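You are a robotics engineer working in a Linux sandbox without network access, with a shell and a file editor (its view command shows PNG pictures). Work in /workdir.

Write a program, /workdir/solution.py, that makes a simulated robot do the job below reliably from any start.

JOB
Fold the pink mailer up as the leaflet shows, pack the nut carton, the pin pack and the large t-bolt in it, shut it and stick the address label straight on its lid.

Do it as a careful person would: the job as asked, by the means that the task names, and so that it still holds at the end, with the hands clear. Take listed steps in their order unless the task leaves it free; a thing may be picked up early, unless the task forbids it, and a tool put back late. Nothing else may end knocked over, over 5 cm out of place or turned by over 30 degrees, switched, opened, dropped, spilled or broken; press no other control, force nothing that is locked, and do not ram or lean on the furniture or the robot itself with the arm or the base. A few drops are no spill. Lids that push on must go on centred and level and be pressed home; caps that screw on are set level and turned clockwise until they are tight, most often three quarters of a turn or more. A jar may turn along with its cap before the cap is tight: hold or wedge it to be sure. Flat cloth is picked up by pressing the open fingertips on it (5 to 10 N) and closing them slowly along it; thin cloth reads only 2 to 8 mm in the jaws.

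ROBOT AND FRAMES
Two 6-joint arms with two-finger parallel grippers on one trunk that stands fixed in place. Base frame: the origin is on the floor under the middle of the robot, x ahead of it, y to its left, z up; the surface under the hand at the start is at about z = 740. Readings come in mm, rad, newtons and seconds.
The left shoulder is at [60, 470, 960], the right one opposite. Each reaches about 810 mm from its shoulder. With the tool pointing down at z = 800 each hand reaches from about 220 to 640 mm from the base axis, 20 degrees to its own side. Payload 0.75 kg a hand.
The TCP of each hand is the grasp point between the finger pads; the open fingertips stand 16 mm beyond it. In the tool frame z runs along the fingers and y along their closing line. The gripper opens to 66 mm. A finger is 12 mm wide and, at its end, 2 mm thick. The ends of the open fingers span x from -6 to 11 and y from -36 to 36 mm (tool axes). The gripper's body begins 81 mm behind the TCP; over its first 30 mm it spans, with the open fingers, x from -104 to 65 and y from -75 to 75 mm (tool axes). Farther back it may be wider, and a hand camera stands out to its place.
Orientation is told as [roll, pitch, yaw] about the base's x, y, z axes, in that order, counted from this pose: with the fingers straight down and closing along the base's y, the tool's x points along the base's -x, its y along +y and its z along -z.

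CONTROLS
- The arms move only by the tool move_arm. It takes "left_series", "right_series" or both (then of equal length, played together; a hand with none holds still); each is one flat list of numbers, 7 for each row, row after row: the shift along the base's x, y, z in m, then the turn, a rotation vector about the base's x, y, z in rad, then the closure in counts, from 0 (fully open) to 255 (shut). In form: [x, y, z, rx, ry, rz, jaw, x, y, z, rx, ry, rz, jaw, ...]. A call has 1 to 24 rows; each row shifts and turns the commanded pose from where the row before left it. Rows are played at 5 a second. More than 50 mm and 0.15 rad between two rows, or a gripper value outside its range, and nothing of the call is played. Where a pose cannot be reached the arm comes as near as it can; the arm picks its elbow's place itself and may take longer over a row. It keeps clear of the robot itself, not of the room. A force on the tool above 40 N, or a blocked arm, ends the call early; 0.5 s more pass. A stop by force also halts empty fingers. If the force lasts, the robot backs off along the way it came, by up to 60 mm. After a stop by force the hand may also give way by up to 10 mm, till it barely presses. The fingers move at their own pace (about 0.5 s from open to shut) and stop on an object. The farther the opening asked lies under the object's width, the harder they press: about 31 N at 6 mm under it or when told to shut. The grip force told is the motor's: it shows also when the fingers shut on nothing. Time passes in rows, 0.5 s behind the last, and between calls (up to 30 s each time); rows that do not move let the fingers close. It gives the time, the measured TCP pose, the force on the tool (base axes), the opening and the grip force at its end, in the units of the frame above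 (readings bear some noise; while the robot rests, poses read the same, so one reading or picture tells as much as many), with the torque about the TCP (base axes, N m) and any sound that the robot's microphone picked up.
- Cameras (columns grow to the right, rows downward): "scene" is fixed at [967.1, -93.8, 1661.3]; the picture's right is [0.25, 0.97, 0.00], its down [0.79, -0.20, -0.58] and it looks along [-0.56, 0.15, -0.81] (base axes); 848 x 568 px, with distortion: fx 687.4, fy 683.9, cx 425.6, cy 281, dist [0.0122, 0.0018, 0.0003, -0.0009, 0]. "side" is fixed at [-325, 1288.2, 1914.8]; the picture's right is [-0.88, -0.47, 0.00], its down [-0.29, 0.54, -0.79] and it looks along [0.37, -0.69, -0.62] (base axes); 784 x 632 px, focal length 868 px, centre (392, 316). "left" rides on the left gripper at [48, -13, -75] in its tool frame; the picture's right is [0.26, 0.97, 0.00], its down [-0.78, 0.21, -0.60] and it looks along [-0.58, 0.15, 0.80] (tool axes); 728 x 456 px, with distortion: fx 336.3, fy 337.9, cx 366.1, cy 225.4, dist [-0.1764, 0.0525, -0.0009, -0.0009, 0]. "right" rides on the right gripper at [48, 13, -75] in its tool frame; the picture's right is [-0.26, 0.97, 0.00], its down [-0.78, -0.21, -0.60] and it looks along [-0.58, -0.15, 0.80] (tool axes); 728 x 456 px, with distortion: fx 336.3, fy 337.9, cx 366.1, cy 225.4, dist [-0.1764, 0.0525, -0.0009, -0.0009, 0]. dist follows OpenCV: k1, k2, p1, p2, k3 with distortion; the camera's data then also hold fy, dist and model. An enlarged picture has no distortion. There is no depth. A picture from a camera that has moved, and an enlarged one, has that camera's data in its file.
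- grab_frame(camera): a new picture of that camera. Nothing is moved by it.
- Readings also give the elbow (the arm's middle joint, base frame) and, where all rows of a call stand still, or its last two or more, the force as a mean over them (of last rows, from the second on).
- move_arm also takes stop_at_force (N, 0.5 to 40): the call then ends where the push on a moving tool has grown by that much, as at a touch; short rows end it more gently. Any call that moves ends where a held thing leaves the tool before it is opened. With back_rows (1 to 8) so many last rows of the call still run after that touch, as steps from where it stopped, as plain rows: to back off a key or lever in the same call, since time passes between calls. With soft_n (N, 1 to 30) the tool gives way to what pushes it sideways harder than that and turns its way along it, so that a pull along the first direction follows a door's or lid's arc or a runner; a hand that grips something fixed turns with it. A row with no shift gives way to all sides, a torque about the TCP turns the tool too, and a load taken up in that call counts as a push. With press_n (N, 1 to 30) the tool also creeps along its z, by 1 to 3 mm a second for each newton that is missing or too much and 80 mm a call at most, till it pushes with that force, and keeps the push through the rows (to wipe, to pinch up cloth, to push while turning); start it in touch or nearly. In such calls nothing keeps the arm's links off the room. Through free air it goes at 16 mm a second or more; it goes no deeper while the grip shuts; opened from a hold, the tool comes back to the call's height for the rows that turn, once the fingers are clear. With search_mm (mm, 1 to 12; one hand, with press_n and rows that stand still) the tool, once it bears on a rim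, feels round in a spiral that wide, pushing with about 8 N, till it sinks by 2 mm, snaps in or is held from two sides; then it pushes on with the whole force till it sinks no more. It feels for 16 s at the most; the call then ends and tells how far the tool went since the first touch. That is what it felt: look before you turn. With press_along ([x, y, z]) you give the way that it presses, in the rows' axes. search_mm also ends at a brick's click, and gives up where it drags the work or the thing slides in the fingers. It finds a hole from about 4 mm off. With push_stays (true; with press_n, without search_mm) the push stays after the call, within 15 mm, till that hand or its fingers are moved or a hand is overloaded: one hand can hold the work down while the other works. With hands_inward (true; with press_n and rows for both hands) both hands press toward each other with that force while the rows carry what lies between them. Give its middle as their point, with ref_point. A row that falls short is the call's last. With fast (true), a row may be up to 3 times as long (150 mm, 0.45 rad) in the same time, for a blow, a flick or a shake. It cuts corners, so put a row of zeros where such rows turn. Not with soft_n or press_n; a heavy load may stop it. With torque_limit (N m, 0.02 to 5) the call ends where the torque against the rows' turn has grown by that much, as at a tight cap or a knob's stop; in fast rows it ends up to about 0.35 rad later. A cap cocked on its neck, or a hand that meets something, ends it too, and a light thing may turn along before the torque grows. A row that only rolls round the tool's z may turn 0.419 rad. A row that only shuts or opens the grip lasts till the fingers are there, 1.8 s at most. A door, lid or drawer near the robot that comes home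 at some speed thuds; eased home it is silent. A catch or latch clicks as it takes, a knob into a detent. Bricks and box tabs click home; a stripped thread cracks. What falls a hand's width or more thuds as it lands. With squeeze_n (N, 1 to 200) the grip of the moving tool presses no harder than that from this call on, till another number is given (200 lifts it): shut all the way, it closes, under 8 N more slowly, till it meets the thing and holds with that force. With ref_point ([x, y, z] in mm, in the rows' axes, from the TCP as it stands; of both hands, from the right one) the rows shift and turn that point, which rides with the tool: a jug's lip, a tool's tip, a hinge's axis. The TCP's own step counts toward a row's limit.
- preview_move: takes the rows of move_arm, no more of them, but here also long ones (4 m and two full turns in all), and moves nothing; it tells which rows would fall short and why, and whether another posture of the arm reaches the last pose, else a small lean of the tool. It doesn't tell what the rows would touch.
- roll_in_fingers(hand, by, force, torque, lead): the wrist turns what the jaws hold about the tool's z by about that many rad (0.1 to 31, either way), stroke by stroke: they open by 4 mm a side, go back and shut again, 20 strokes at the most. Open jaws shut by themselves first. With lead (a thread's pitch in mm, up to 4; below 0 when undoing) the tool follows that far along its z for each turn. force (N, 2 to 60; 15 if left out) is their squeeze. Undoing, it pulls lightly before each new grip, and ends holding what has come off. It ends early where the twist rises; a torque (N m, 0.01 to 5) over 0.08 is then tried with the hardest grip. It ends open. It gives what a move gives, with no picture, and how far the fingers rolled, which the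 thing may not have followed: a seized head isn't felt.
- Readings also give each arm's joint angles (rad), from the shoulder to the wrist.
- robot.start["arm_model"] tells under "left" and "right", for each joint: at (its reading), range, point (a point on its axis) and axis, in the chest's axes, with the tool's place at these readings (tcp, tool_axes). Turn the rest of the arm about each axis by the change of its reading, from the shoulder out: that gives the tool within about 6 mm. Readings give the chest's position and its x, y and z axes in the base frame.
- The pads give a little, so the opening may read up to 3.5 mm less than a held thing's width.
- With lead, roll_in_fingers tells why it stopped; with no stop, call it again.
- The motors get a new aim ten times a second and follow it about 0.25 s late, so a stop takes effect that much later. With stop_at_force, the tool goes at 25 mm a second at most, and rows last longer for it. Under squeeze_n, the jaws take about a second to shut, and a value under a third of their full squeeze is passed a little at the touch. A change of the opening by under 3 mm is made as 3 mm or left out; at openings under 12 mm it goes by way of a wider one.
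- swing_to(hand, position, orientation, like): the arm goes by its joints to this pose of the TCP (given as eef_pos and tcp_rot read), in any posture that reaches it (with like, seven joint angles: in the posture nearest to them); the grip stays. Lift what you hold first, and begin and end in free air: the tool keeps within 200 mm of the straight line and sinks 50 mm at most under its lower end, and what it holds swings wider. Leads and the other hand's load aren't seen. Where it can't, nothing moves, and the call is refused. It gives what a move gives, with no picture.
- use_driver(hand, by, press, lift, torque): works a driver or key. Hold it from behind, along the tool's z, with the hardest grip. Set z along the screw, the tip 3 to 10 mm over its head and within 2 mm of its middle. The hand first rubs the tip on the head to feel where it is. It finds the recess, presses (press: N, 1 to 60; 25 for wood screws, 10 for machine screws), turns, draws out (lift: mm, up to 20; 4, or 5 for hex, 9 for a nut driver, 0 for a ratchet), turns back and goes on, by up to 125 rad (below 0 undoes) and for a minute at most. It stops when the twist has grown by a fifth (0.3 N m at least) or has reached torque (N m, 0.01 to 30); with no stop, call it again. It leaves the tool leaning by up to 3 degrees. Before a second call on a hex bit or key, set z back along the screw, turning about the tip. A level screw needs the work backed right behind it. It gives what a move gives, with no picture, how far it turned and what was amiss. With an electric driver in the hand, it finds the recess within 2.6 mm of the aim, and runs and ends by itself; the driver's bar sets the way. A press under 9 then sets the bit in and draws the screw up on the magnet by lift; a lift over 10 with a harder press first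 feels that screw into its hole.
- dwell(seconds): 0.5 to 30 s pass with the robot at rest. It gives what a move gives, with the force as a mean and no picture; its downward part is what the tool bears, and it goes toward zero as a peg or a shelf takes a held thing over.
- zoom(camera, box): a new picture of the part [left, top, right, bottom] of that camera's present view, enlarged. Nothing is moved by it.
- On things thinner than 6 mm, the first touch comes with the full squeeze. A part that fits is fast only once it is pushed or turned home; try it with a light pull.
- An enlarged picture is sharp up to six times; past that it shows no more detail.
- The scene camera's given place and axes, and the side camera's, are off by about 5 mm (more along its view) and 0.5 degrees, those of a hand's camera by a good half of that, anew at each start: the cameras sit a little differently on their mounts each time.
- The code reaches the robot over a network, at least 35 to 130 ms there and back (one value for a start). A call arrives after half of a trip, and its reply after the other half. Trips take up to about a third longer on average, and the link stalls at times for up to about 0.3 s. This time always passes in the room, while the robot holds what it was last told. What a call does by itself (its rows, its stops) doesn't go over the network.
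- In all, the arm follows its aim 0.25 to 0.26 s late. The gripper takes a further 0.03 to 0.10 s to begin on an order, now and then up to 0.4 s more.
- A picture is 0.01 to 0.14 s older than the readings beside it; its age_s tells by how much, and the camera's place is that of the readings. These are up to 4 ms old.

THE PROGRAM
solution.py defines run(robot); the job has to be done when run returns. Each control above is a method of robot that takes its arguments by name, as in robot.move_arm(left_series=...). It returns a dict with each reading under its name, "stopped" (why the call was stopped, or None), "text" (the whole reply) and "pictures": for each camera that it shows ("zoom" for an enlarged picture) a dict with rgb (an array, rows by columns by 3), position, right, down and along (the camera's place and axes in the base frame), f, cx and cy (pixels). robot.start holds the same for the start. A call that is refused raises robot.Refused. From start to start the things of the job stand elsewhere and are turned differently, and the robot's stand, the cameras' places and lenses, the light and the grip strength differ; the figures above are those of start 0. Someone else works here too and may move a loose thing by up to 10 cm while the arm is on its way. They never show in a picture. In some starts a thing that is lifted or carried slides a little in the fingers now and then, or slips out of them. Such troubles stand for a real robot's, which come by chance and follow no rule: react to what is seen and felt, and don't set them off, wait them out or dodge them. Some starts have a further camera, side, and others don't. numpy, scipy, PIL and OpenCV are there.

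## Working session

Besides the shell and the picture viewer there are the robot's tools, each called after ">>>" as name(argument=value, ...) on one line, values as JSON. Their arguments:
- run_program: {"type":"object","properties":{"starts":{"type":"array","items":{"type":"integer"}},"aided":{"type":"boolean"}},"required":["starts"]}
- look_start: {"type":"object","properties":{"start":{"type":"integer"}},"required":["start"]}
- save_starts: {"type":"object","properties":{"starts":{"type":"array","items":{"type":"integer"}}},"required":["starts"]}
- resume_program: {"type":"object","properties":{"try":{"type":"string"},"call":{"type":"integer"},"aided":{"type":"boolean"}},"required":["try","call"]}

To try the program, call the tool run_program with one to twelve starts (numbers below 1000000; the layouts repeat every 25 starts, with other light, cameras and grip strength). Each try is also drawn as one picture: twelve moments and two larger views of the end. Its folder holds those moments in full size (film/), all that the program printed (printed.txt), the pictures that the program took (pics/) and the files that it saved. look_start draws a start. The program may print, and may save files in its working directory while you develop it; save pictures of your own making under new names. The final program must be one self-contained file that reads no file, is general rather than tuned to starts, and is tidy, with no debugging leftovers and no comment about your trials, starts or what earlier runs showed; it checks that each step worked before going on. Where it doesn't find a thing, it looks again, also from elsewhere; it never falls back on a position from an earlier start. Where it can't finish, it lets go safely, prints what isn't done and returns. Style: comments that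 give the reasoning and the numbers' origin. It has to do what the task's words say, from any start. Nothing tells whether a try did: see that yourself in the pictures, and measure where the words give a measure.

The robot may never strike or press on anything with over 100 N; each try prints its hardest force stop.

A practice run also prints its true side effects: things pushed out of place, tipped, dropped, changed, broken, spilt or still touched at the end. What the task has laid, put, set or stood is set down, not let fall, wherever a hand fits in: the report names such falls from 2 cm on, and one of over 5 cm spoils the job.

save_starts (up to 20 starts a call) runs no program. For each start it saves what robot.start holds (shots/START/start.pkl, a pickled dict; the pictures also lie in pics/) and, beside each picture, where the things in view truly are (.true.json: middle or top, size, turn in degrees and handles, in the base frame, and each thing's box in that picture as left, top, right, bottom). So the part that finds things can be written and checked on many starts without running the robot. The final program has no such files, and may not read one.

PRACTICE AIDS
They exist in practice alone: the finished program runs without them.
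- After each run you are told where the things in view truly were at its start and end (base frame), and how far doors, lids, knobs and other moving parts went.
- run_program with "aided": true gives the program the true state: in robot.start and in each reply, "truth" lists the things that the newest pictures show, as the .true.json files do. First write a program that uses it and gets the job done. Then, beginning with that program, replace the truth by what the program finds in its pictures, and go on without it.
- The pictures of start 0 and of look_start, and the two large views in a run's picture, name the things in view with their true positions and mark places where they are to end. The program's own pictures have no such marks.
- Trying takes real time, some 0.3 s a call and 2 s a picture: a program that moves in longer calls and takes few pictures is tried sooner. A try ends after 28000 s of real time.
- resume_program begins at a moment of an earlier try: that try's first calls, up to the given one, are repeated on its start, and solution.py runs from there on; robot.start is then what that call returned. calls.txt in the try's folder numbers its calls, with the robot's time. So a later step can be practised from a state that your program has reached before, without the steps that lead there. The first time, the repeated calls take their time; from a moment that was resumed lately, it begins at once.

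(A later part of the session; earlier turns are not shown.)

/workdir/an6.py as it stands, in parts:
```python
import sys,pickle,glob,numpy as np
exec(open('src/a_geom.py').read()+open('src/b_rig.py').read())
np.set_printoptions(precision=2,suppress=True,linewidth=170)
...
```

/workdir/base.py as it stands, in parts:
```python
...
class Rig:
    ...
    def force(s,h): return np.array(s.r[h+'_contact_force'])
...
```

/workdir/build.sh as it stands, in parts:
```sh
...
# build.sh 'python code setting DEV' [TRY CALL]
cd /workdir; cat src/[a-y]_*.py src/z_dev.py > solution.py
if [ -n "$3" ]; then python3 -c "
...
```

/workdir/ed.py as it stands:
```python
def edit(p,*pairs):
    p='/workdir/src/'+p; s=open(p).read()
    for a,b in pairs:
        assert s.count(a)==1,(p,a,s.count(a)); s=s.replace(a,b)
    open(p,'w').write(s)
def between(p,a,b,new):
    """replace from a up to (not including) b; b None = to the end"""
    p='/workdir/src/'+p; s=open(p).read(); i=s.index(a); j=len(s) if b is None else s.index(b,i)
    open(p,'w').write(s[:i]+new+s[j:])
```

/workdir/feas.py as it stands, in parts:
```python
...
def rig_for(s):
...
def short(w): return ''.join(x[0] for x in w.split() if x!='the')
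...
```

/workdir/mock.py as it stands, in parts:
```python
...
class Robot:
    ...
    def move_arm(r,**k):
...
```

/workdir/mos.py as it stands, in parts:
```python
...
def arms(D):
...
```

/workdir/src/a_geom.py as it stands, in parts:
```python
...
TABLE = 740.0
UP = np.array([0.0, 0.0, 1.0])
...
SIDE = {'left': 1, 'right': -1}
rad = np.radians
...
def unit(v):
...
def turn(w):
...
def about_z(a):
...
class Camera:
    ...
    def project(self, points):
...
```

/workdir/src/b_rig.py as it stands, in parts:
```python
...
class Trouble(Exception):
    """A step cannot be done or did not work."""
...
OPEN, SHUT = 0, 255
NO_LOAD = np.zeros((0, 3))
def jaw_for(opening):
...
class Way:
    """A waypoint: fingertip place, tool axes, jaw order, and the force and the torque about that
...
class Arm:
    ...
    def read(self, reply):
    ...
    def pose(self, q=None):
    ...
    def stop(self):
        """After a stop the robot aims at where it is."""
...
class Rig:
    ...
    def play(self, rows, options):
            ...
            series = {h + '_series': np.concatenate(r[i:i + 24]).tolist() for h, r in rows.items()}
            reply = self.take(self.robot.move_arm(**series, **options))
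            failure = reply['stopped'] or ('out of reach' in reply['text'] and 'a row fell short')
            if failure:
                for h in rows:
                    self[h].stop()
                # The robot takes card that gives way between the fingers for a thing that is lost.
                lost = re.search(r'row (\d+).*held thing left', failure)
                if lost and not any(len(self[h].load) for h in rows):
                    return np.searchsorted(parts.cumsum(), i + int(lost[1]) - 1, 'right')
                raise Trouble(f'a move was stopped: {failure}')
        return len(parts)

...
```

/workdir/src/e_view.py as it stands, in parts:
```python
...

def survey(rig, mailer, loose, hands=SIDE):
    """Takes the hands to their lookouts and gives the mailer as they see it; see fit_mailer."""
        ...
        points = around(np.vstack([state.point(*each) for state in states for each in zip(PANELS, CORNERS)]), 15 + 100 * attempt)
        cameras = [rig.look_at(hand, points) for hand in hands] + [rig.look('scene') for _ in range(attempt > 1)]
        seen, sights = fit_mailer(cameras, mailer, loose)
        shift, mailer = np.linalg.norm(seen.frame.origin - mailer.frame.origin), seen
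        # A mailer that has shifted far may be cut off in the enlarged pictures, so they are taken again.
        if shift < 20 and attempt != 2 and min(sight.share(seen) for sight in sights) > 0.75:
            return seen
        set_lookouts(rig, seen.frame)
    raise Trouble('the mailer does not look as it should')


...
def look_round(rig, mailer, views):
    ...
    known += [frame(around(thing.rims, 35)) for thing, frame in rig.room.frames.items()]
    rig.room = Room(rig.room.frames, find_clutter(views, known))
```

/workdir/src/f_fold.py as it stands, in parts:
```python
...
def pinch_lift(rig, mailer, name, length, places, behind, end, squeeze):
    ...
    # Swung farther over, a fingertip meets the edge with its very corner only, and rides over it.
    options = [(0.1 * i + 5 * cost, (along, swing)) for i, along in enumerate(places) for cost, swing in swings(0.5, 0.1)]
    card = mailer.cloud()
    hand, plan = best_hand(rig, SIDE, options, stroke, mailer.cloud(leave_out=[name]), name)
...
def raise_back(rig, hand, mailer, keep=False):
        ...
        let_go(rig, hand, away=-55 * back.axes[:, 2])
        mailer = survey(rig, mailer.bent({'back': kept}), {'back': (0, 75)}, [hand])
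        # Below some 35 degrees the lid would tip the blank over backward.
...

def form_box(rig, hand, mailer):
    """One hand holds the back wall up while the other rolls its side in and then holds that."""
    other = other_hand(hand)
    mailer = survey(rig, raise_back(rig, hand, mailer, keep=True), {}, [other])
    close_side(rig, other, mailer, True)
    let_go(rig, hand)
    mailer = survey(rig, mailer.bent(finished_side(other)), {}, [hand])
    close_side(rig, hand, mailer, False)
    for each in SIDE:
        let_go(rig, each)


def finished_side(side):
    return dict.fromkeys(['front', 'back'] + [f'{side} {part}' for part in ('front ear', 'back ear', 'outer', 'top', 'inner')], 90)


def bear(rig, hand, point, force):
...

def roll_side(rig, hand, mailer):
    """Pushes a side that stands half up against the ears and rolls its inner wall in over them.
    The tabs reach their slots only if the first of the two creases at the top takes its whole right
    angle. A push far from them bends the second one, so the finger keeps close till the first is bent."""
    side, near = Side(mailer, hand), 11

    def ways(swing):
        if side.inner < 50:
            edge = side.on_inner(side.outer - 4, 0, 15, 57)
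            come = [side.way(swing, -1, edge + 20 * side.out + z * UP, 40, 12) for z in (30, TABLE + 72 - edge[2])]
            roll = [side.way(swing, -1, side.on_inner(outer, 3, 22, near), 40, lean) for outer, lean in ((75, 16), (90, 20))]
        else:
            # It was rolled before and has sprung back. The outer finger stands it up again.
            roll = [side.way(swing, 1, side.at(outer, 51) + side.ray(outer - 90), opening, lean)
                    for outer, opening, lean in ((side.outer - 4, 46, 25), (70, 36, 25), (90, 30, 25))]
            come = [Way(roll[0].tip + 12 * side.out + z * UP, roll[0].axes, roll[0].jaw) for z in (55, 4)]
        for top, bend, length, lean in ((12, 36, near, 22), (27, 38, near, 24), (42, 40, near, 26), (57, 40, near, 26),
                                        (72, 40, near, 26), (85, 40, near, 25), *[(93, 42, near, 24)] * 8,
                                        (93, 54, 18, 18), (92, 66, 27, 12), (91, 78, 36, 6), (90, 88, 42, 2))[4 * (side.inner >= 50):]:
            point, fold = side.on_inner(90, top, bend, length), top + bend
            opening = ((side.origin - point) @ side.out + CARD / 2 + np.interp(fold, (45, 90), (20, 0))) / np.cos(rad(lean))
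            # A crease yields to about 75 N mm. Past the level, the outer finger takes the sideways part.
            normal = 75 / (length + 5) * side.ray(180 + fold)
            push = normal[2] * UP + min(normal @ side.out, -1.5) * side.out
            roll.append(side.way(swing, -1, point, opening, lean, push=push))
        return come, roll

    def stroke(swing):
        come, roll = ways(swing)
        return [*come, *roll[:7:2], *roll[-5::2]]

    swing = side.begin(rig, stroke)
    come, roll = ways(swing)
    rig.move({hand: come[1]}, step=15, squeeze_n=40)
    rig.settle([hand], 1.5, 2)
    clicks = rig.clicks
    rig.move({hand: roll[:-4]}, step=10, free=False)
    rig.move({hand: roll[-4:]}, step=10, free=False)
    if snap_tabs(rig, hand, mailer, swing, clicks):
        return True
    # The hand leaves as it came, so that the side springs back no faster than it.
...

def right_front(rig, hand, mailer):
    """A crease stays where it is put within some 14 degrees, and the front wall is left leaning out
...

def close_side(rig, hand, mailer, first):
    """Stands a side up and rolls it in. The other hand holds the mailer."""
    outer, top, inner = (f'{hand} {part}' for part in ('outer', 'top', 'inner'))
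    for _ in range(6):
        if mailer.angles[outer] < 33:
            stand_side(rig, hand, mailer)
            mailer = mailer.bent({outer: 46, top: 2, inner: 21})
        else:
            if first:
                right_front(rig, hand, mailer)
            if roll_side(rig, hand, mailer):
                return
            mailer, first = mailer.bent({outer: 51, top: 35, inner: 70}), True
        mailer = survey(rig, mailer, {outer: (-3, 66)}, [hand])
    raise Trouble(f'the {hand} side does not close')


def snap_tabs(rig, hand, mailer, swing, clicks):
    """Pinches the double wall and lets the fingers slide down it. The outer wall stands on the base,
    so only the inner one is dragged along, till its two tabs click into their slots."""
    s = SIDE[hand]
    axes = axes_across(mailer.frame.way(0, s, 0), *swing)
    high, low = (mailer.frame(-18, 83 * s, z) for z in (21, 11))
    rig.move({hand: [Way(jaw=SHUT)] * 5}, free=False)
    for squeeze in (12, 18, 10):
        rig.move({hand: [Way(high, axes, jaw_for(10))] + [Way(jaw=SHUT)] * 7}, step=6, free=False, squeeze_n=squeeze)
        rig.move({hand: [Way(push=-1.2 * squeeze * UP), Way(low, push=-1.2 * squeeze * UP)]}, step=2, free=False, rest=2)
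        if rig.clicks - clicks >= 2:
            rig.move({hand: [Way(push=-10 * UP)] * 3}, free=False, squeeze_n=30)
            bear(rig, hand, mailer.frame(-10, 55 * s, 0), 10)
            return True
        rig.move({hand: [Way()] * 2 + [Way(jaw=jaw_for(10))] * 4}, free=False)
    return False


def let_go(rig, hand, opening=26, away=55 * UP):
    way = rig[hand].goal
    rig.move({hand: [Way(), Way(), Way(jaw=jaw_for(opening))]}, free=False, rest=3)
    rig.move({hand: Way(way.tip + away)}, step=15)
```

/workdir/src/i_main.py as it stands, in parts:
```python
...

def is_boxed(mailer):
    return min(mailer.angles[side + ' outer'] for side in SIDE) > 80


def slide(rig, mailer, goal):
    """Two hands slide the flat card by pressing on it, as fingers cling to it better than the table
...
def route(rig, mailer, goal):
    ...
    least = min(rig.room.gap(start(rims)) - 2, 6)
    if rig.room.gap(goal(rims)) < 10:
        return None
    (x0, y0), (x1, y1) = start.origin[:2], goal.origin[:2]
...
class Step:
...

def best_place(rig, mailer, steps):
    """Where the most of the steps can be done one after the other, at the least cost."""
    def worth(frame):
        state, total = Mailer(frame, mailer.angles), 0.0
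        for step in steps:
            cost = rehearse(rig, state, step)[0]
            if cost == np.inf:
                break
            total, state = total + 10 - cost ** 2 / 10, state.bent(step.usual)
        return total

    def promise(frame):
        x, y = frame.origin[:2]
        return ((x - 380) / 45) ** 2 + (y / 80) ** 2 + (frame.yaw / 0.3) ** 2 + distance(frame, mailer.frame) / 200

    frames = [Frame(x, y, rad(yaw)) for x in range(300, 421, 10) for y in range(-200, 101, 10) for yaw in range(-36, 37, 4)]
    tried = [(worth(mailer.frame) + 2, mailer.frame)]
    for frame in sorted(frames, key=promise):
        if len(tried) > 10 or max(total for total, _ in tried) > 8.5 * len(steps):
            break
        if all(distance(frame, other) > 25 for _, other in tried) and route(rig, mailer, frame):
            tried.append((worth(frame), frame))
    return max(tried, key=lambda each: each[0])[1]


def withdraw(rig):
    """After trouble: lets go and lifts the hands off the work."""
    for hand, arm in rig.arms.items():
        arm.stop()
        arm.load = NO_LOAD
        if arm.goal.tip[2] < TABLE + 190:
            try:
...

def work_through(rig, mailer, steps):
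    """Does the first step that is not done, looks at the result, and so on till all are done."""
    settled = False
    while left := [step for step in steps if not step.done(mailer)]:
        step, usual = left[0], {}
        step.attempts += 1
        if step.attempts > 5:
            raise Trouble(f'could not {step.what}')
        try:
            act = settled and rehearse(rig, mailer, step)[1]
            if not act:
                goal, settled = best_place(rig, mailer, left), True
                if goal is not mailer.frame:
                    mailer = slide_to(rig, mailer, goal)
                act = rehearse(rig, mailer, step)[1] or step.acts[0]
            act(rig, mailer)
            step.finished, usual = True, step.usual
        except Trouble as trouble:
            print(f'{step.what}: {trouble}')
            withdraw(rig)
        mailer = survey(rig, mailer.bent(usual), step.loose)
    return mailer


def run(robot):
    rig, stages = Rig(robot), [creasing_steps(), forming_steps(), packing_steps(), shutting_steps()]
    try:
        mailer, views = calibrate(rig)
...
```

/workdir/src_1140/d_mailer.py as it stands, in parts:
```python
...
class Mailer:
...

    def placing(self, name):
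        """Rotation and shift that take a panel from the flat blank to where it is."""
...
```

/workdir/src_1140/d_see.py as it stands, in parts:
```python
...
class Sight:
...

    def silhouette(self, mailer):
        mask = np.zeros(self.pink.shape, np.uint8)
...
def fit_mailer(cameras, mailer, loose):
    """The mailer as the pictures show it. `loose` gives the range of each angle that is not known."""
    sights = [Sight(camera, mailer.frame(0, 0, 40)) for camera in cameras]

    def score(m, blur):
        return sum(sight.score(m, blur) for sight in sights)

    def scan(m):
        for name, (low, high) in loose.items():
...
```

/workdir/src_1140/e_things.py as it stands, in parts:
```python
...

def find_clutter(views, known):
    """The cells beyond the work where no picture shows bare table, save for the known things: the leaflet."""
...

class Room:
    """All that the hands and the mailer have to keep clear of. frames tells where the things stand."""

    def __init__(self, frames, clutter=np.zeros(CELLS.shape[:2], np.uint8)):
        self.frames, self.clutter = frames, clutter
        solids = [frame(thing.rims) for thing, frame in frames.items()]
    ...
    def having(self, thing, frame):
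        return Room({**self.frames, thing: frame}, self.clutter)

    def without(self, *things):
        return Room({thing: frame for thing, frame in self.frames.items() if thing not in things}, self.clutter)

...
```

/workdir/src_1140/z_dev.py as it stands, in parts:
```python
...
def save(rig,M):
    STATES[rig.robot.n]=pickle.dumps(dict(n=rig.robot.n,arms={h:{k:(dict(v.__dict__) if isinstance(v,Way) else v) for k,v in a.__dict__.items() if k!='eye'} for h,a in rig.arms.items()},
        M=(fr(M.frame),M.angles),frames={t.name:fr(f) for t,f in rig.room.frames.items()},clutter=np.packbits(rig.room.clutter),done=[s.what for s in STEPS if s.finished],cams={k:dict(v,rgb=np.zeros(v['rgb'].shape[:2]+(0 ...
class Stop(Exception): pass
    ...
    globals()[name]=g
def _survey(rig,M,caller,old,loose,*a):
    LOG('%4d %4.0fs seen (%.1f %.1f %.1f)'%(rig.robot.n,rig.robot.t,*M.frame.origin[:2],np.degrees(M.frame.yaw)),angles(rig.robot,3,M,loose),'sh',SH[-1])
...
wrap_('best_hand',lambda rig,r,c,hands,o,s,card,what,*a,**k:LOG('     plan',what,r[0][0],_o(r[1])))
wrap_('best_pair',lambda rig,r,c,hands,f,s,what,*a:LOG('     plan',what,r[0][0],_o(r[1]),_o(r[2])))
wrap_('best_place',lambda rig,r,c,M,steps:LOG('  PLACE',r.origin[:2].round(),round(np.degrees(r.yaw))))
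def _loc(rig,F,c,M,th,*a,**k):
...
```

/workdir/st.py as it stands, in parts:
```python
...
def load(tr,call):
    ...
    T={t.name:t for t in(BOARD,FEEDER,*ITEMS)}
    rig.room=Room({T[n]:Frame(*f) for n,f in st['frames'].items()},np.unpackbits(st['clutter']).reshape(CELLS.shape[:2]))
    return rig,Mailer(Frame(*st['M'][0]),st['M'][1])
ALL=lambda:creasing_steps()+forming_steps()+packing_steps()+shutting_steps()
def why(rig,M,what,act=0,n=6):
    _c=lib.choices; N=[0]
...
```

View /workdir/v/a.png

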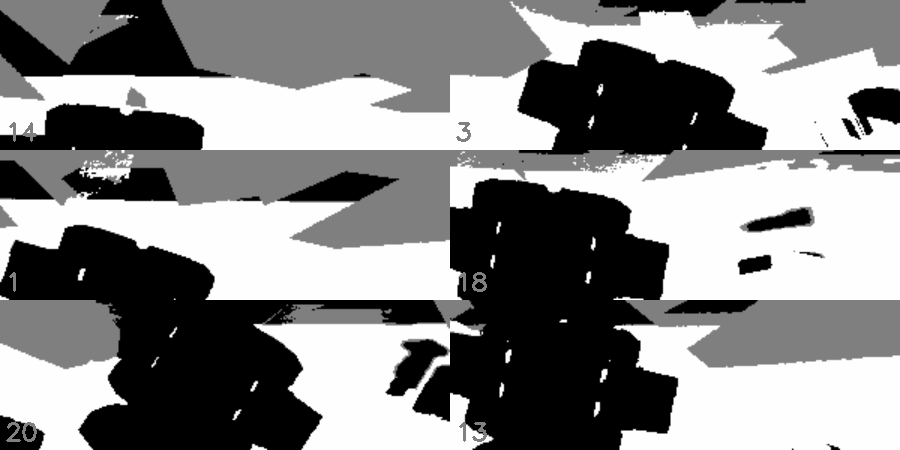

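```bash
cd /workdir; python3 - <<'E'
from ed import *
# table edge
between('e_things.py','def find_clutter(','class Room:','''def find_bounds(views, known):
    """The cells beyond the work where no picture shows bare table, save for the known things: the leaflet.
    And the x of the table's near edge, as far as bare table is seen."""
    wood = np.array([view.from_above('wood', TABLE) for view in views])
    bare = cv2.morphologyEx(np.uint8(wood.max(0) > 0.5), cv2.MORPH_OPEN, np.ones((5, 5)))
    taken = (wood.min(0) < -0.5) & (bare == 0) & (CELLS[..., 0] > 480) & (np.abs(CELLS[..., 1]) < 370)
    for points in known:
        taken &= footprint(points) == 0
    wide = cv2.morphologyEx(bare, cv2.MORPH_OPEN, np.ones((13, 25)))
    edge = min(CELLS[wide > 0][:, 0].min(initial=np.inf), np.vstack(known[:len(PANELS)])[:, 0].min())
    return cv2.morphologyEx(np.uint8(taken), cv2.MORPH_OPEN, np.ones((11, 11))), edge


''')
edit('e_things.py',("""clutter=np.zeros(CELLS.shape[:2], np.uint8)):
        self.frames, self.clutter = frames, clutter""","""clutter=np.zeros(CELLS.shape[:2], np.uint8), edge=170.0):
        self.frames, self.clutter, self.edge = frames, clutter, edge"""),
("thing: frame}, self.clutter)","thing: frame}, self.clutter, self.edge)"),("not in things}, self.clutter)","not in things}, self.clutter, self.edge)"))
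edit('e_view.py',("Room(rig.room.frames, find_clutter(views, known))","Room(rig.room.frames, *find_bounds(views, known))"))
edit('f_fold.py',("for i, along in enumerate(places) for cost, swing in swings(0.5, 0.1)]",
 "for i, along in enumerate(places) for cost, swing in swings(0.5, 0.1)\n               if Crease(mailer, name, along).at(0, 66)[0] > rig.room.edge + 12]"))
edit('i_main.py',("""    if rig.room.gap(goal(rims)) < 10:
        return None""","""    x, _, z = goal(rims).T
    # The base has to stay on the table, and what stands up has to stay clear of the robot's plate.
    if rig.room.gap(goal(rims)) < 10 or x[:len(RIMS['base'])].min() < rig.room.edge or x[z > TABLE + 20].min(initial=999) < 195:
        return None"""))
between('i_main.py','def best_place(','def withdraw(','''def best_place(rig, mailer, steps):
    """Where the most of the steps can be done one after the other at a fair cost, or else the first best."""
    def worth(frame):
        state, total = Mailer(frame, mailer.angles), 0.0
        for step in steps:
            cost = rehearse(rig, state, step, FAIR if total else HOPELESS)[0]
            if cost > FAIR:
                return total or -cost
            total, state = total + 10 - cost ** 2 / 2, state.bent(step.usual)
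        return total

    # On a bare table the arms work best at these places: near and askew on the flat blank, then square and farther out.
    usual = Frame(340, 0, -0.25) if mailer.angles['back'] < 30 else Frame(385, -10, 0)

    def promise(frame):
        x, y, _ = frame.origin - usual.origin
        return (x / 45) ** 2 + (y / 60) ** 2 + ((frame.yaw - usual.yaw) / 0.4) ** 2 + distance(frame, mailer.frame) / 200

    frames = [Frame(x, y, rad(yaw)) for x in range(280, 431, 10) for y in range(-200, 101, 10) for yaw in range(-48, 49, 4)]
    here = worth(mailer.frame)
    tried = [(here + (4 if here > 0 else 0.5), mailer.frame)]
    for frame in sorted(frames, key=promise):
        best = max(total for total, _ in tried)
        if best > 7.5 * len(steps) or len(tried) > (16 if best > 14 else 30 if best > 0 else 70):
            break
        if all(distance(frame, other) > 20 + len(tried) / 2 for _, other in tried) and route(rig, mailer, frame):
            tried.append((worth(frame), frame))
    return max(tried, key=lambda each: each[0])[1]


''')
between('i_main.py','def withdraw(','def run(','''def work_through(rig, mailer, steps):
    """Does the first step that is not done, looks at the result, and so on till all are done."""
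    cost = np.inf
    while left := [step for step in steps if not step.done(mailer)]:
        step, usual = left[0], {}
        step.attempts += 1
        if step.attempts > 6:
            raise Trouble(f'could not {step.what}')
        try:
            if cost < np.inf:
                cost, act = rehearse(rig, mailer, step)
            for bearable in (FAIR, FAIR + 2):
                if cost > bearable:
                    goal = best_place(rig, mailer, left)
                    mailer = mailer if goal is mailer.frame else slide_to(rig, mailer, goal)
                    cost, act = rehearse(rig, mailer, step)
            rig.check(act, 'there is no room for the hands')
            act(rig, mailer)
            step.finished, usual = True, step.usual
        except Trouble as trouble:
            print(f'{step.what}: {trouble}')
            withdraw(rig)
        mailer = survey(rig, mailer.bent(usual), step.loose)
    return mailer


''')
edit('i_main.py',('''def is_boxed(mailer):
    return min(mailer.angles[side + ' outer'] for side in SIDE) > 80


''',''),("is_boxed(mailer)","mailer.is_boxed()"))
edit('d_mailer.py',("    def placing(self, name):","""    def is_boxed(self):
        return min(self.angles[side + ' outer'] for side in SIDE) > 80

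    def placing(self, name):"""))
edit('d_see.py',("""    def silhouette(self, mailer):""","""    def excuse(self, points):
        \"\"\"What is not pink within the hull of the points no longer counts.\"\"\"
        within = cv2.fillConvexPoly(np.zeros(self.pink.shape, np.uint8), convex(self.camera.project(points) / 2), 1, shift=4)
        self.pink[(within > 0) & (self.pink < 0)] = 0

    def silhouette(self, mailer):"""),
("""for camera in cameras]

    def score(m, blur):""","""for camera in cameras]
    # The box may hold the items or bear the label.
    for sight in sights if mailer.is_boxed() else ():
        sight.excuse(mailer.frame(block_rims((-45, -66, 2), (45, 66, 59), 200)))

    def score(m, blur):"""))
edit('e_view.py',("""        cameras = [rig.look_at(hand, points) for hand in hands] + [rig.look('scene') for _ in range(attempt > 1)]
""","""        cameras = [rig.look_at(hand, points) for hand in hands] + [rig.look('scene') for _ in range(attempt > 1)]
        if len(hands) == 1 and twice:
            # One view leaves the distance in doubt, so the hand goes round to the front for a second.
            hand, spin = hands[0], about_z(0.75 * SIDE[hands[0]])
            tip, axes = rig[hand].pose(rig[hand].lookout)
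            tip = mailer.frame.origin + spin @ (tip - mailer.frame.origin) + 30 * UP
            travel(rig, hand, reach_toward(rig[hand], np.maximum(tip, (215, -999, 0)), spin @ axes), card=mailer.cloud())
            cameras.append(rig.look_at(hand, points))
"""),("def survey(rig, mailer, loose, hands=SIDE):","def survey(rig, mailer, loose, hands=SIDE, twice=True):"))
edit('f_fold.py',("{'back': (0, 75)}, [hand])","{'back': (0, 75)}, [hand], twice=False)"))
between('f_fold.py','def form_box(','def finished_side(','''def form_box(rig, hand, mailer):
    """One hand holds the back wall up while the other rolls its side in and then holds that."""
    other = other_hand(hand)
    mailer = survey(rig, raise_back(rig, hand, mailer, keep=True), {'back': (75, 99)}, [other])
    # The hand gives way to the wall. If that leans back, its ear stands too high for the side to close.
    way, crease = rig[hand].goal, Crease(mailer, 'back')
    bend = turn(rad(mailer.angles['back'] - 90) * crease.line)
    rig.move({hand: Way(crease.origin + bend @ (way.tip - crease.origin), bend @ way.axes, None, way.push, way.twist)}, free=False, rest=2)
    mailer = close_side(rig, other, mailer.bent({'back': 90}), True)
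    let_go(rig, hand)
    close_side(rig, hand, survey(rig, mailer, {}, [hand]), False)
    for each in SIDE:
        let_go(rig, each)


''')
between('f_fold.py','def roll_side(','def right_front(','''def roll_side(rig, hand, mailer):
    """Pushes a side that stands half up against the ears and rolls its inner wall in over them.
    The tabs reach their slots only if the first of the two creases at the top takes most of its right
    angle. A push far from them bends the second one, so the finger keeps close till the first is bent."""
    side, near = Side(mailer, hand), 11
    sprung = side.top + side.inner > 85

    def ways(swing):
        if sprung:
            # It was rolled before and has sprung back. The outer finger stands it up again.
            roll = [side.way(swing, 1, side.at(outer, 51) + side.ray(outer - 90), opening, 25)
                    for outer, opening in ((side.outer - 4, 46), (70, 36), (90, 30))]
            come = [Way(roll[0].tip + 12 * side.out + z * UP, roll[0].axes, roll[0].jaw) for z in (55, 4)]
        else:
            edge = side.on_inner(side.outer - 4, 0, 15, 57)
            come = [side.way(swing, -1, edge + 20 * side.out + z * UP, 40, 12) for z in (30, TABLE + 72 - edge[2])]
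            roll = [side.way(swing, -1, side.on_inner(outer, 3, 22, near), 40, lean) for outer, lean in ((75, 16), (90, 20))]
        for top, bend, length, lean in ((12, 36, near, 22), (27, 38, near, 24), (42, 40, near, 24), (57, 40, near, 24),
                                        (72, 40, near, 24), (85, 40, near, 24), *[(90, 45, near, 24)] * 6,
                                        (90, 52, 17, 18), (90, 58, 24, 11), (90, 62, 32, 4))[4 * sprung:]:
            point, fold = side.on_inner(90, top, bend, length), top + bend
            opening = ((side.origin - point) @ side.out + CARD / 2 + np.interp(fold, (45, 90), (20, 0))) / np.cos(rad(lean))
            # A crease yields to about 75 N mm. Past the level, the outer finger takes the sideways part.
            normal = 75 / (length + 5) * side.ray(180 + fold)
            push = normal[2] * UP + min(normal @ side.out, -1.5) * side.out
            roll.append(side.way(swing, -1, point, opening, lean, push=push))
        return come, roll

    def stroke(swing):
        come, roll = ways(swing)
        return [*come, *roll[:7:2], *roll[-5::2]]

    swing = side.begin(rig, stroke)
    come, roll = ways(swing)
    rig.move({hand: come[1]}, step=15, squeeze_n=40)
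    rig.settle([hand], 1.5, 2)
    clicks = rig.clicks
    rig.move({hand: roll[:-3]}, step=10, free=False)
    rig.move({hand: roll[-3:]}, step=10, free=False)
    if snap_tabs(rig, side, swing, clicks):
        return True
    # The hand leaves as it came, so that the side springs back no faster than it.
    rig.move({hand: [Way(w.tip + 3 * UP, w.axes, w.jaw) for w in roll[-1:-4:-1]]
              + [side.way(swing, 1, side.at(outer, 50) + 2 * side.out, 44, 22) for outer in (88, 70, 48)]}, step=12, free=False)
    rig.move({hand: Way(rig[hand].goal.tip + 10 * side.out + 60 * UP)})
    return False


''')
between('f_fold.py','def close_side(','def let_go(','''def close_side(rig, hand, mailer, first):
    """Stands a side up and rolls it in, and gives the mailer as it is then. The other hand holds it."""
    outer, top, inner = (f'{hand} {part}' for part in ('outer', 'top', 'inner'))
    for _ in range(7):
        try:
            if mailer.angles[outer] < 33:
                stand_side(rig, hand, mailer)
                mailer = mailer.bent({outer: 46, top: 2, inner: 21})
            else:
                if first:
                    right_front(rig, hand, mailer)
                mailer, before, first = mailer.bent({'front': 88, outer: 51, top: 50, inner: 55}), mailer, True
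                if roll_side(rig, hand, before):
                    return mailer.bent(finished_side(hand))
        except Trouble as trouble:
            if not rig.real:
                raise
            print(f'closing the {hand} side: {trouble}')
            withdraw(rig, [hand])
        mailer = survey(rig, mailer, {outer: (-3, 66), inner: (-30, 75), 'back': (81, 93)}, [hand])
    raise Trouble(f'the {hand} side does not close')


def snap_tabs(rig, side, swing, clicks):
    """Pinches the double wall shut and lets the fingers slide down it. The outer wall stands on the base,
    so only the inner one is dragged along, till its two tabs click into their slots."""
    hand, arm = side.hand, rig[side.hand]

    def way(height, opening, order=None, push=0):
        return side.way(swing, 1, side.at(90, height) + CARD / 2 * side.out, opening, 0, order, push * UP)

    for height, squeeze in ((27, 12), (21, 12), (21, 18), (24, 10)):
        # The tabs scrape over the base on their way, and jam under the least load. So the hand rather pulls up.
        rig.move({hand: [way(height, 20), way(height, 14, push=2)] + [way(height, 8, 0, 3)] * 7}, step=6, free=False, squeeze_n=40)
        # Shut, the double wall reads 5.5 mm.
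        if not rig.real or arm.opening < 7.5:
            rig.move({hand: [way(22, 6.6, 10)] + [Way(jaw=SHUT)] * 7}, step=6, free=False, squeeze_n=squeeze)
            rig.move({hand: [way(z, 6.6, 0, -1.2 * squeeze) for z in (22, 12)]}, step=2, free=False, rest=2)
        if rig.clicks - clicks >= 2:
            rig.move({hand: [Way(push=-10 * UP)] * 3}, free=False, squeeze_n=30)
            bear(rig, hand, side.mailer.frame(-10, 55 * SIDE[hand], 0), 10)
            return True
        rig.move({hand: [Way()] * 2 + [Way(jaw=jaw_for(20))] * 3}, free=False)
    return False


''')
open('src/f_fold.py','a').write('''

def withdraw(rig, hands=SIDE):
    """After trouble: lets go and lifts the hands off the work."""
    for hand in hands:
        arm = rig[hand]
        arm.load = NO_LOAD
        if arm.goal.tip[2] < TABLE + 190:
            try:
                let_go(rig, hand, min(arm.opening + 14, 66), 60 * unit(UP - arm.goal.axes[:, 2]))
            except Trouble as trouble:
                print(trouble)
''')
edit('z_dev.py',("clutter=np.packbits(rig.room.clutter),","clutter=np.packbits(rig.room.clutter),edge=rig.room.edge,"),("np.unpackbits(st['clutter']).reshape(CELLS.shape[:2]))","np.unpackbits(st['clutter']).reshape(CELLS.shape[:2]),st.get('edge',170))"),
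("def _survey(rig,M,caller,old,loose,*a):","def _survey(rig,M,caller,old,loose,*a,**k):"),
("round(np.degrees(r.yaw))))","round(np.degrees(r.yaw)),'edge',rig.room.edge,'cpu %.0f'%time.process_time()))"),
("lambda rig,r,c,hands,f,s,what,*a:","lambda rig,r,c,f,s,what,*a:"))
s=open('st.py').read().replace("reshape(CELLS.shape[:2]))","reshape(CELLS.shape[:2]),st.get('edge',170))")
s=s[:s.index('def why(')]+'''def why(rig,M,what,act=0,n=6,limit=60):
    _b=Stroke.best; N=[0]
    def best(s,others=(),count=1,lim=HOPELESS,**k):
        r=_b(s,others,count,k.get('limit',lim))
        if N[0]<n:
            N[0]+=1; lib.HOPELESS=limit; s.known={}; b=_b(s,others,2,limit); lib.HOPELESS=HOPELESS
            if not b: print(s.hand,'no reach',len(s.options))
            for c in b:
                P=c.poses; I=lambda x:np.array(x).astype(int)
                print(s.hand,'pair' if others else 'solo',np.round(np.hstack(c.option),2).tolist(),'%.1f'%c.cost,'q4 %.2f q2 %.2f q3 %.1f q5 %.2f'%(min(p.q[4] for p in P),min(p.q[2] for p in P),max(abs(p.q[3]) for p in P),max(abs(p.q[5]) for p in P)),'tab',int(min(p.points[36:,2].min() for p in P)-TABLE),'room',I([p.gap_to(rig.room.points) for p in P]).min(),'card',I([p.gap_to(s.card) for p in P]).min(),'arm',I([min([p.gap_to_arm(x) for x in others] or [50]) for p in P]).min(),'bel',int(min(believed_gap(s.hand,p.q) for p in P)))
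        return r
    Stroke.best=best; r=Rehearsal(rig,M.frame,HOPELESS)
    try: [s for s in ALL() if s.what==what][0].acts[act](r,M); print('cost',r.cost)
    except Trouble as e:
        import traceback; print(e,[f.name+':%d'%f.lineno for f in traceback.extract_tb(e.__traceback__)][1:])
    Stroke.best=_b
'''
open('st.py','w').write(s)
E
cat seq.py; cat > t10.py <<'E'
from t_things import *
for s in ST:
    D=load(s); V=views(D); V=V[0]+[v for k,v in V[1].items() if k[1]!="z"]; M=Mailer(Frame(*D['B']))
    print(s,int(find_bounds(V,[M.point(*e) for e in zip(PANELS,CORNERS)])[1]),int(D['B'][0]),end='; ')
E
python3 t10.py
```

```text
"""the sequence of poses that the program would choose"""
from feas import *
for s in map(int,sys.argv[1:]):
    rig,B=rig_for(s); M=Mailer(B); t=time.time(); out='%d %s'%(s,(*B.origin[:2].round(),round(np.degrees(B.yaw))))
    for steps in (creasing_steps(),forming_steps(),packing_steps(),shutting_steps()):
        for i,st in enumerate(steps):
            c=rehearse(rig,M,st)[0] if i else np.inf
            if c==np.inf:
                F=best_place(rig,M,steps[i:])
                if F is not M.frame:
                    r=Rehearsal(rig,M.frame)
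                    try: slide_to(r,M,F); e=''
                    except Trouble as x: e=' SLIDE '+str(x)
                    out+='\n    -> (%d,%d,%d)%s'%(*F.origin[:2],round(np.degrees(F.yaw)),e)
                M=Mailer(F,M.angles); c=rehearse(rig,M,st)[0]
            out+=' %s %.1f'%(short(st.what),c); M=M.bent(st.usual)
            if st.what.startswith('pack'): rig.room=rig.room.without(ITEMS[i])
    print(out.replace('np.float64',''),'%.0fs'%(time.time()-t),flush=True)
1 212 388; 3 155 328; 8 205 353; 12 160 290; 13 139 267; 14 255 421; 18 157 299; 19 162 317; 20 100 251; 22 162 351; 23 150 338; 24 165 326; 
```

```bash
cd /workdir; sed -n 395,406p runs/057_start4/calls.txt | cut -c1-260; ls runs/057_start4 | head -30; rm -f v/a.png; python3 montage.py v/a.png 3 500 runs/057_start4/s_0390* runs/057_start4/s_0395* runs/057_start4/s_0400* runs/057_start4/s_040[23]*
```

```text
395 852.0 s zoom
396 853.1 s move_arm
397 854.2 s move_arm
398 859.7 s move_arm
399 860.5 s move_arm
400 860.6 s zoom
401 862.5 s move_arm
402 862.7 s zoom
403 862.8 s zoom
404 865.5 s move_arm
405 866.9 s move_arm
406 869.0 s move_arm
calls.txt
film
film.png
log.txt
pics
printed.txt
s_0390_right_front_scene.jpg
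s_0392_right_front_scene.jpg
s_0395_roll_side_scene.jpg
s_0400_roll_side_scene.jpg
s_0402_trouble_scene.jpg
s_0403_trouble_side.jpg
solution.py
states.pkl
truth.pkl
view_0414.pkl
view_0416.pkl
view_0419.pkl
view_0422.pkl
```

View /workdir/v/a.png

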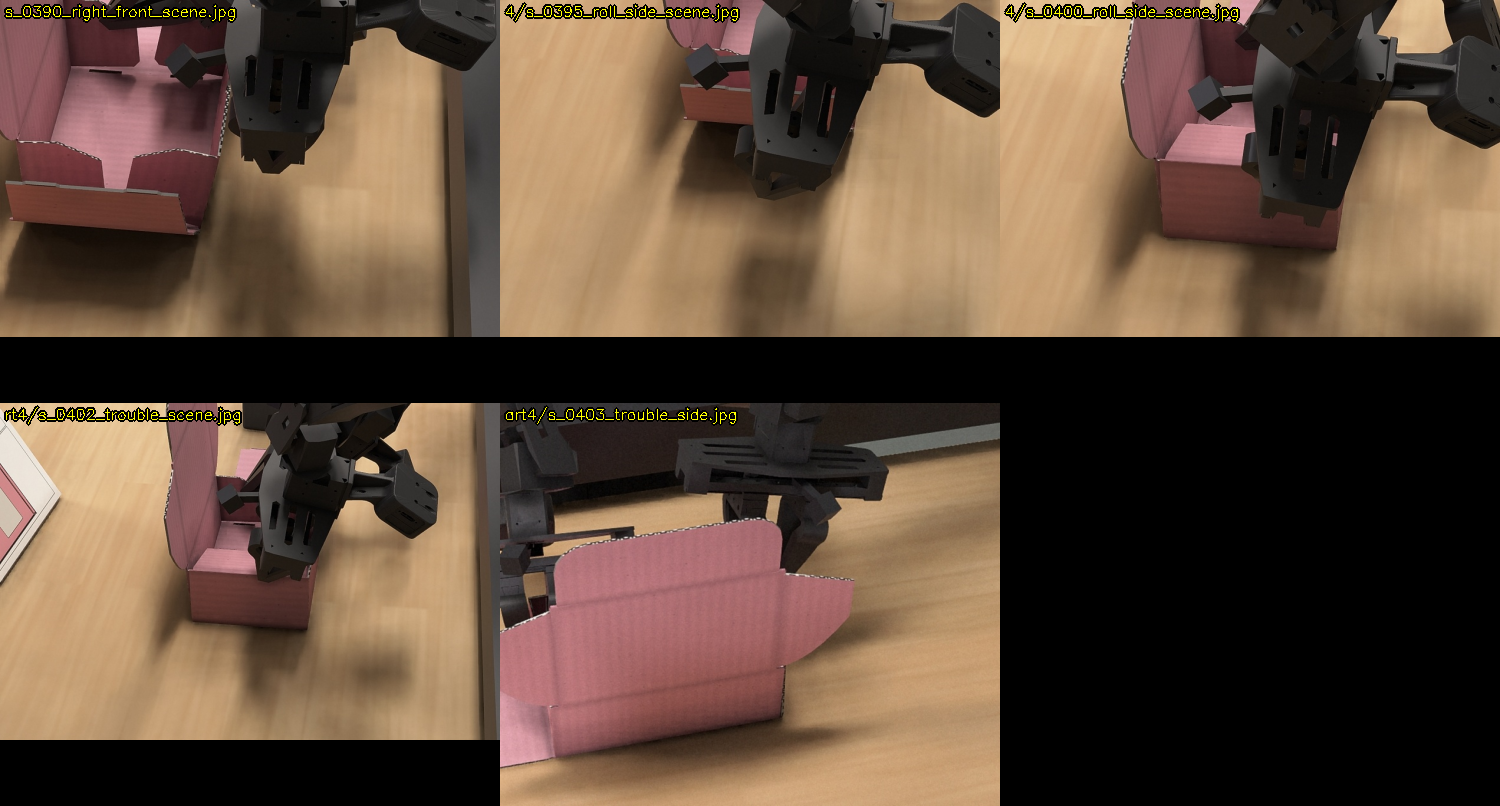

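```bash
cd /workdir; python3 - <<'E'
from ed import *
edit('b_rig.py',("""            reply = self.take(self.robot.move_arm(**series, **options))
""","""            borne = {h: arm.force[2] for h, arm in self.arms.items()}
            reply = self.take(self.robot.move_arm(**series, **options))
"""),("""                    self[h].stop()
""","""                    self[h].stop()
                # A stop also takes the push off a hand that holds the mailer down. It is put back on.
                for h, arm in self.arms.items():
                    if reply['stopped'] and (goal := arm.goal).push.any() and arm.force[2] < borne[h] / 2:
                        arm.stop()
                        self.move({h: Way(push=goal.push, twist=goal.twist)}, free=False, rest=1)
"""))
E
cat > seq.py <<'E'
"""the sequence of poses that the program would choose"""
from st import *
for s in sys.argv[1:]:
    if '_' in s: rig,M=load(s,min(pickle.load(open(glob.glob(f'runs/{s}*/states.pkl')[0],'rb')))); B=M.frame
    else: rig,B=rig_for(int(s)); M=Mailer(B); rig.room.edge={1:212,8:205,14:255}.get(int(s),160)
    t=time.process_time(); out='%s (%d %d %d)'%(s,*B.origin[:2].round(),round(np.degrees(B.yaw)))
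    for steps in (creasing_steps(),forming_steps(),packing_steps(),shutting_steps()):
        for i,st in enumerate(steps):
            c=rehearse(rig,M,st)[0] if i else np.inf
            if c>FAIR:
                F=best_place(rig,M,steps[i:])
                if F is not M.frame:
                    r=Rehearsal(rig,M.frame,HOPELESS)
                    try: slide_to(r,M,F); e=' s%.1f'%r.cost if r.cost>4 else ''
                    except Trouble as x: e=' SLIDE '+str(x)
                    out+='\n    -> (%d,%d,%d)%s'%(*F.origin[:2],round(np.degrees(F.yaw)),e)
                M=Mailer(F,M.angles); c=rehearse(rig,M,st)[0]
            out+=' %s %.1f'%(short(st.what),c)+'!'*int(c>FAIR); M=M.bent(st.usual)
            if st.what.startswith('pack'): rig.room=rig.room.without(ITEMS[i])
    print(out,'%.0fs'%(time.process_time()-t),flush=True)
E
(python3 seq.py 057_start6 13 14 3 20 > /tmp/s1 2>&1 &  python3 seq.py 12 18 057_start0 24 8 > /tmp/s2 2>&1; wait); cat /tmp/s1 /tmp/s2
```

```text
057_start6 (302 -114 -4)
    -> (320,-10,-20) lli 0.1 lri 0.0 lf 0.3 ff 1.4 llbe 1.4 flbe 3.3 lrbe 0.3 frbe 1.2 rb 1.9
    -> (380,-10,-4) s5.4 flfe 2.6 frfe 1.8 fb 1.9 pnc 0.4 ppp inf! plt 0.8 ff 0.3 flw 1.5 frw 2.7 ll 0.3 sl 1.0 slo 0.1 pld 0.0 25s
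13 (267 -201 -11)
    -> (320,-120,-28) lli 2.3 lri 0.4 lf 0.0 ff 1.6 llbe 1.3
    -> (300,-180,-16) flbe 3.7 lrbe 1.7
    -> (290,-120,-12) frbe 1.0 rb 2.4
    -> (370,-120,-4) s4.6 flfe 1.7 frfe 3.0
    -> (330,-100,-16) fb 3.3
    -> (370,-30,-16) pnc 0.5 ppp 3.9 plt 0.9 ff 0.1 flw 2.2 frw 3.0 ll 0.1 sl 1.0 slo 0.3 pld 0.0 78s
14 (421 -172 -6)
    -> (330,-60,-8) lli 1.0 lri 0.0
    -> (380,-140,-8) lf 0.0 ff 2.1 llbe 2.3
    -> (320,-200,-8) flbe 3.9 lrbe 0.0
    -> (330,-50,-8) frbe 1.3 rb 2.1
    -> (380,-130,-8) flfe 2.1 frfe 2.4
    -> (330,-50,-8) fb 2.2
    -> (350,10,-4) pnc 0.2 ppp 1.5
    -> (350,-70,-8) plt 2.0
    -> (380,-40,-8) ff 0.2 flw 1.6 frw 2.7 ll 0.1 sl 0.7 slo 0.0 pld 0.0 79s
3 (329 -51 -17)
    -> (340,-20,-16) lli 0.3 lri 0.0 lf 0.5 ff 1.8 llbe 2.3 flbe 3.0 lrbe 0.6 frbe 1.4 rb 1.9
    -> (380,-20,-4) flfe 2.5 frfe 1.9 fb 1.7
    -> (380,0,4) pnc 0.4 ppp 3.6 plt 0.8 ff 0.3 flw 1.2 frw 2.7 ll 0.3 sl 1.2 slo 0.9 pld 0.1 17s
20 (252 -29 -33)
    -> (340,0,-16) lli 0.1 lri 0.1 lf 0.3 ff 1.7 llbe 1.6 flbe 3.1 lrbe 1.3 frbe 1.8 rb 1.9
    -> (380,-10,-4) flfe 2.6 frfe 1.9 fb 1.9 pnc 0.5 ppp 3.2 plt 0.9 ff 0.3 flw 1.1 frw 2.8 ll 0.3 sl 1.0 slo 0.1 pld 0.0 16s
12 (290 -29 -13)
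    -> (330,0,-16) lli 0.1 lri 0.1 lf 0.5 ff 2.4 llbe 1.4 flbe 3.0 lrbe 1.0 frbe 1.6 rb 1.9
    -> (390,0,4) flfe 1.7 frfe 2.6 fb 2.1
    -> (390,10,-4) pnc 0.2 ppp 2.4 plt 0.8 ff 0.3 flw 1.1 frw 2.7 ll 0.4 sl 1.7 slo 0.1 pld 0.2 24s
18 (300 -216 -9)
    -> (330,-140,-28) lli 4.0 lri 0.2 lf 0.0 ff 3.0 llbe 0.9
    -> (310,-200,-8) s7.0 flbe 3.5 lrbe 0.0
    -> (380,-80,-36) s5.6 frbe 2.4 rb 1.9 flfe 2.5 frfe 1.6 fb 3.7
    -> (400,-40,-28) pnc 1.2 ppp 3.1 plt 5.7!
    -> (390,-30,0) ff 0.3 flw 1.1 frw 2.7 ll 0.3 sl 1.2 slo 0.1 pld 0.0 61s
057_start0 (359 2 -3)
    -> (350,0,-12) lli 0.2 lri 0.3 lf 0.3 ff 2.1 llbe 1.8 flbe 2.7 lrbe 1.8 frbe 2.7 rb 1.9
    -> (380,20,-4) flfe 3.1 frfe 1.8 fb 3.1 pnc 0.1 ppp 1.7 plt 0.8 ff 0.4 flw 1.4 frw 2.9 ll 0.3 sl 1.3 slo 0.1 pld 0.2 31s
24 (327 -201 -26)
    -> (310,-110,-32) lli 1.9 lri 2.8 lf 0.1 ff 1.4 llbe 1.2
    -> (290,-80,12) flbe 3.1 lrbe 0.0 frbe 2.6 rb 2.6
    -> (400,-100,32) s4.4 flfe 1.4 frfe 1.5
    -> (370,-120,-16) fb 3.9
    -> (380,-20,-20) pnc 0.3
    -> (360,-20,-12) ppp 2.9 plt 0.9
    -> (380,-30,0) ff 0.3 flw 1.1 frw 2.7 ll 0.3 sl 1.1 slo 0.1 pld 0.0 71s
8 (353 -190 22)
    -> (340,-40,-32) lli 0.6 lri 0.1 lf 0.3 ff 0.9 llbe 3.5
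    -> (340,-50,-16) flbe 3.5 lrbe 0.1 frbe 0.9 rb 2.0
    -> (390,-60,-8) flfe 2.4 frfe 1.8 fb 2.2
    -> (360,-10,4) pnc 0.4 ppp 3.9 plt 0.8
    -> (380,-10,0) ff 0.4 flw 1.1 frw 2.7 ll 0.3 sl 1.4 slo 3.0 pld 0.0 34s
```

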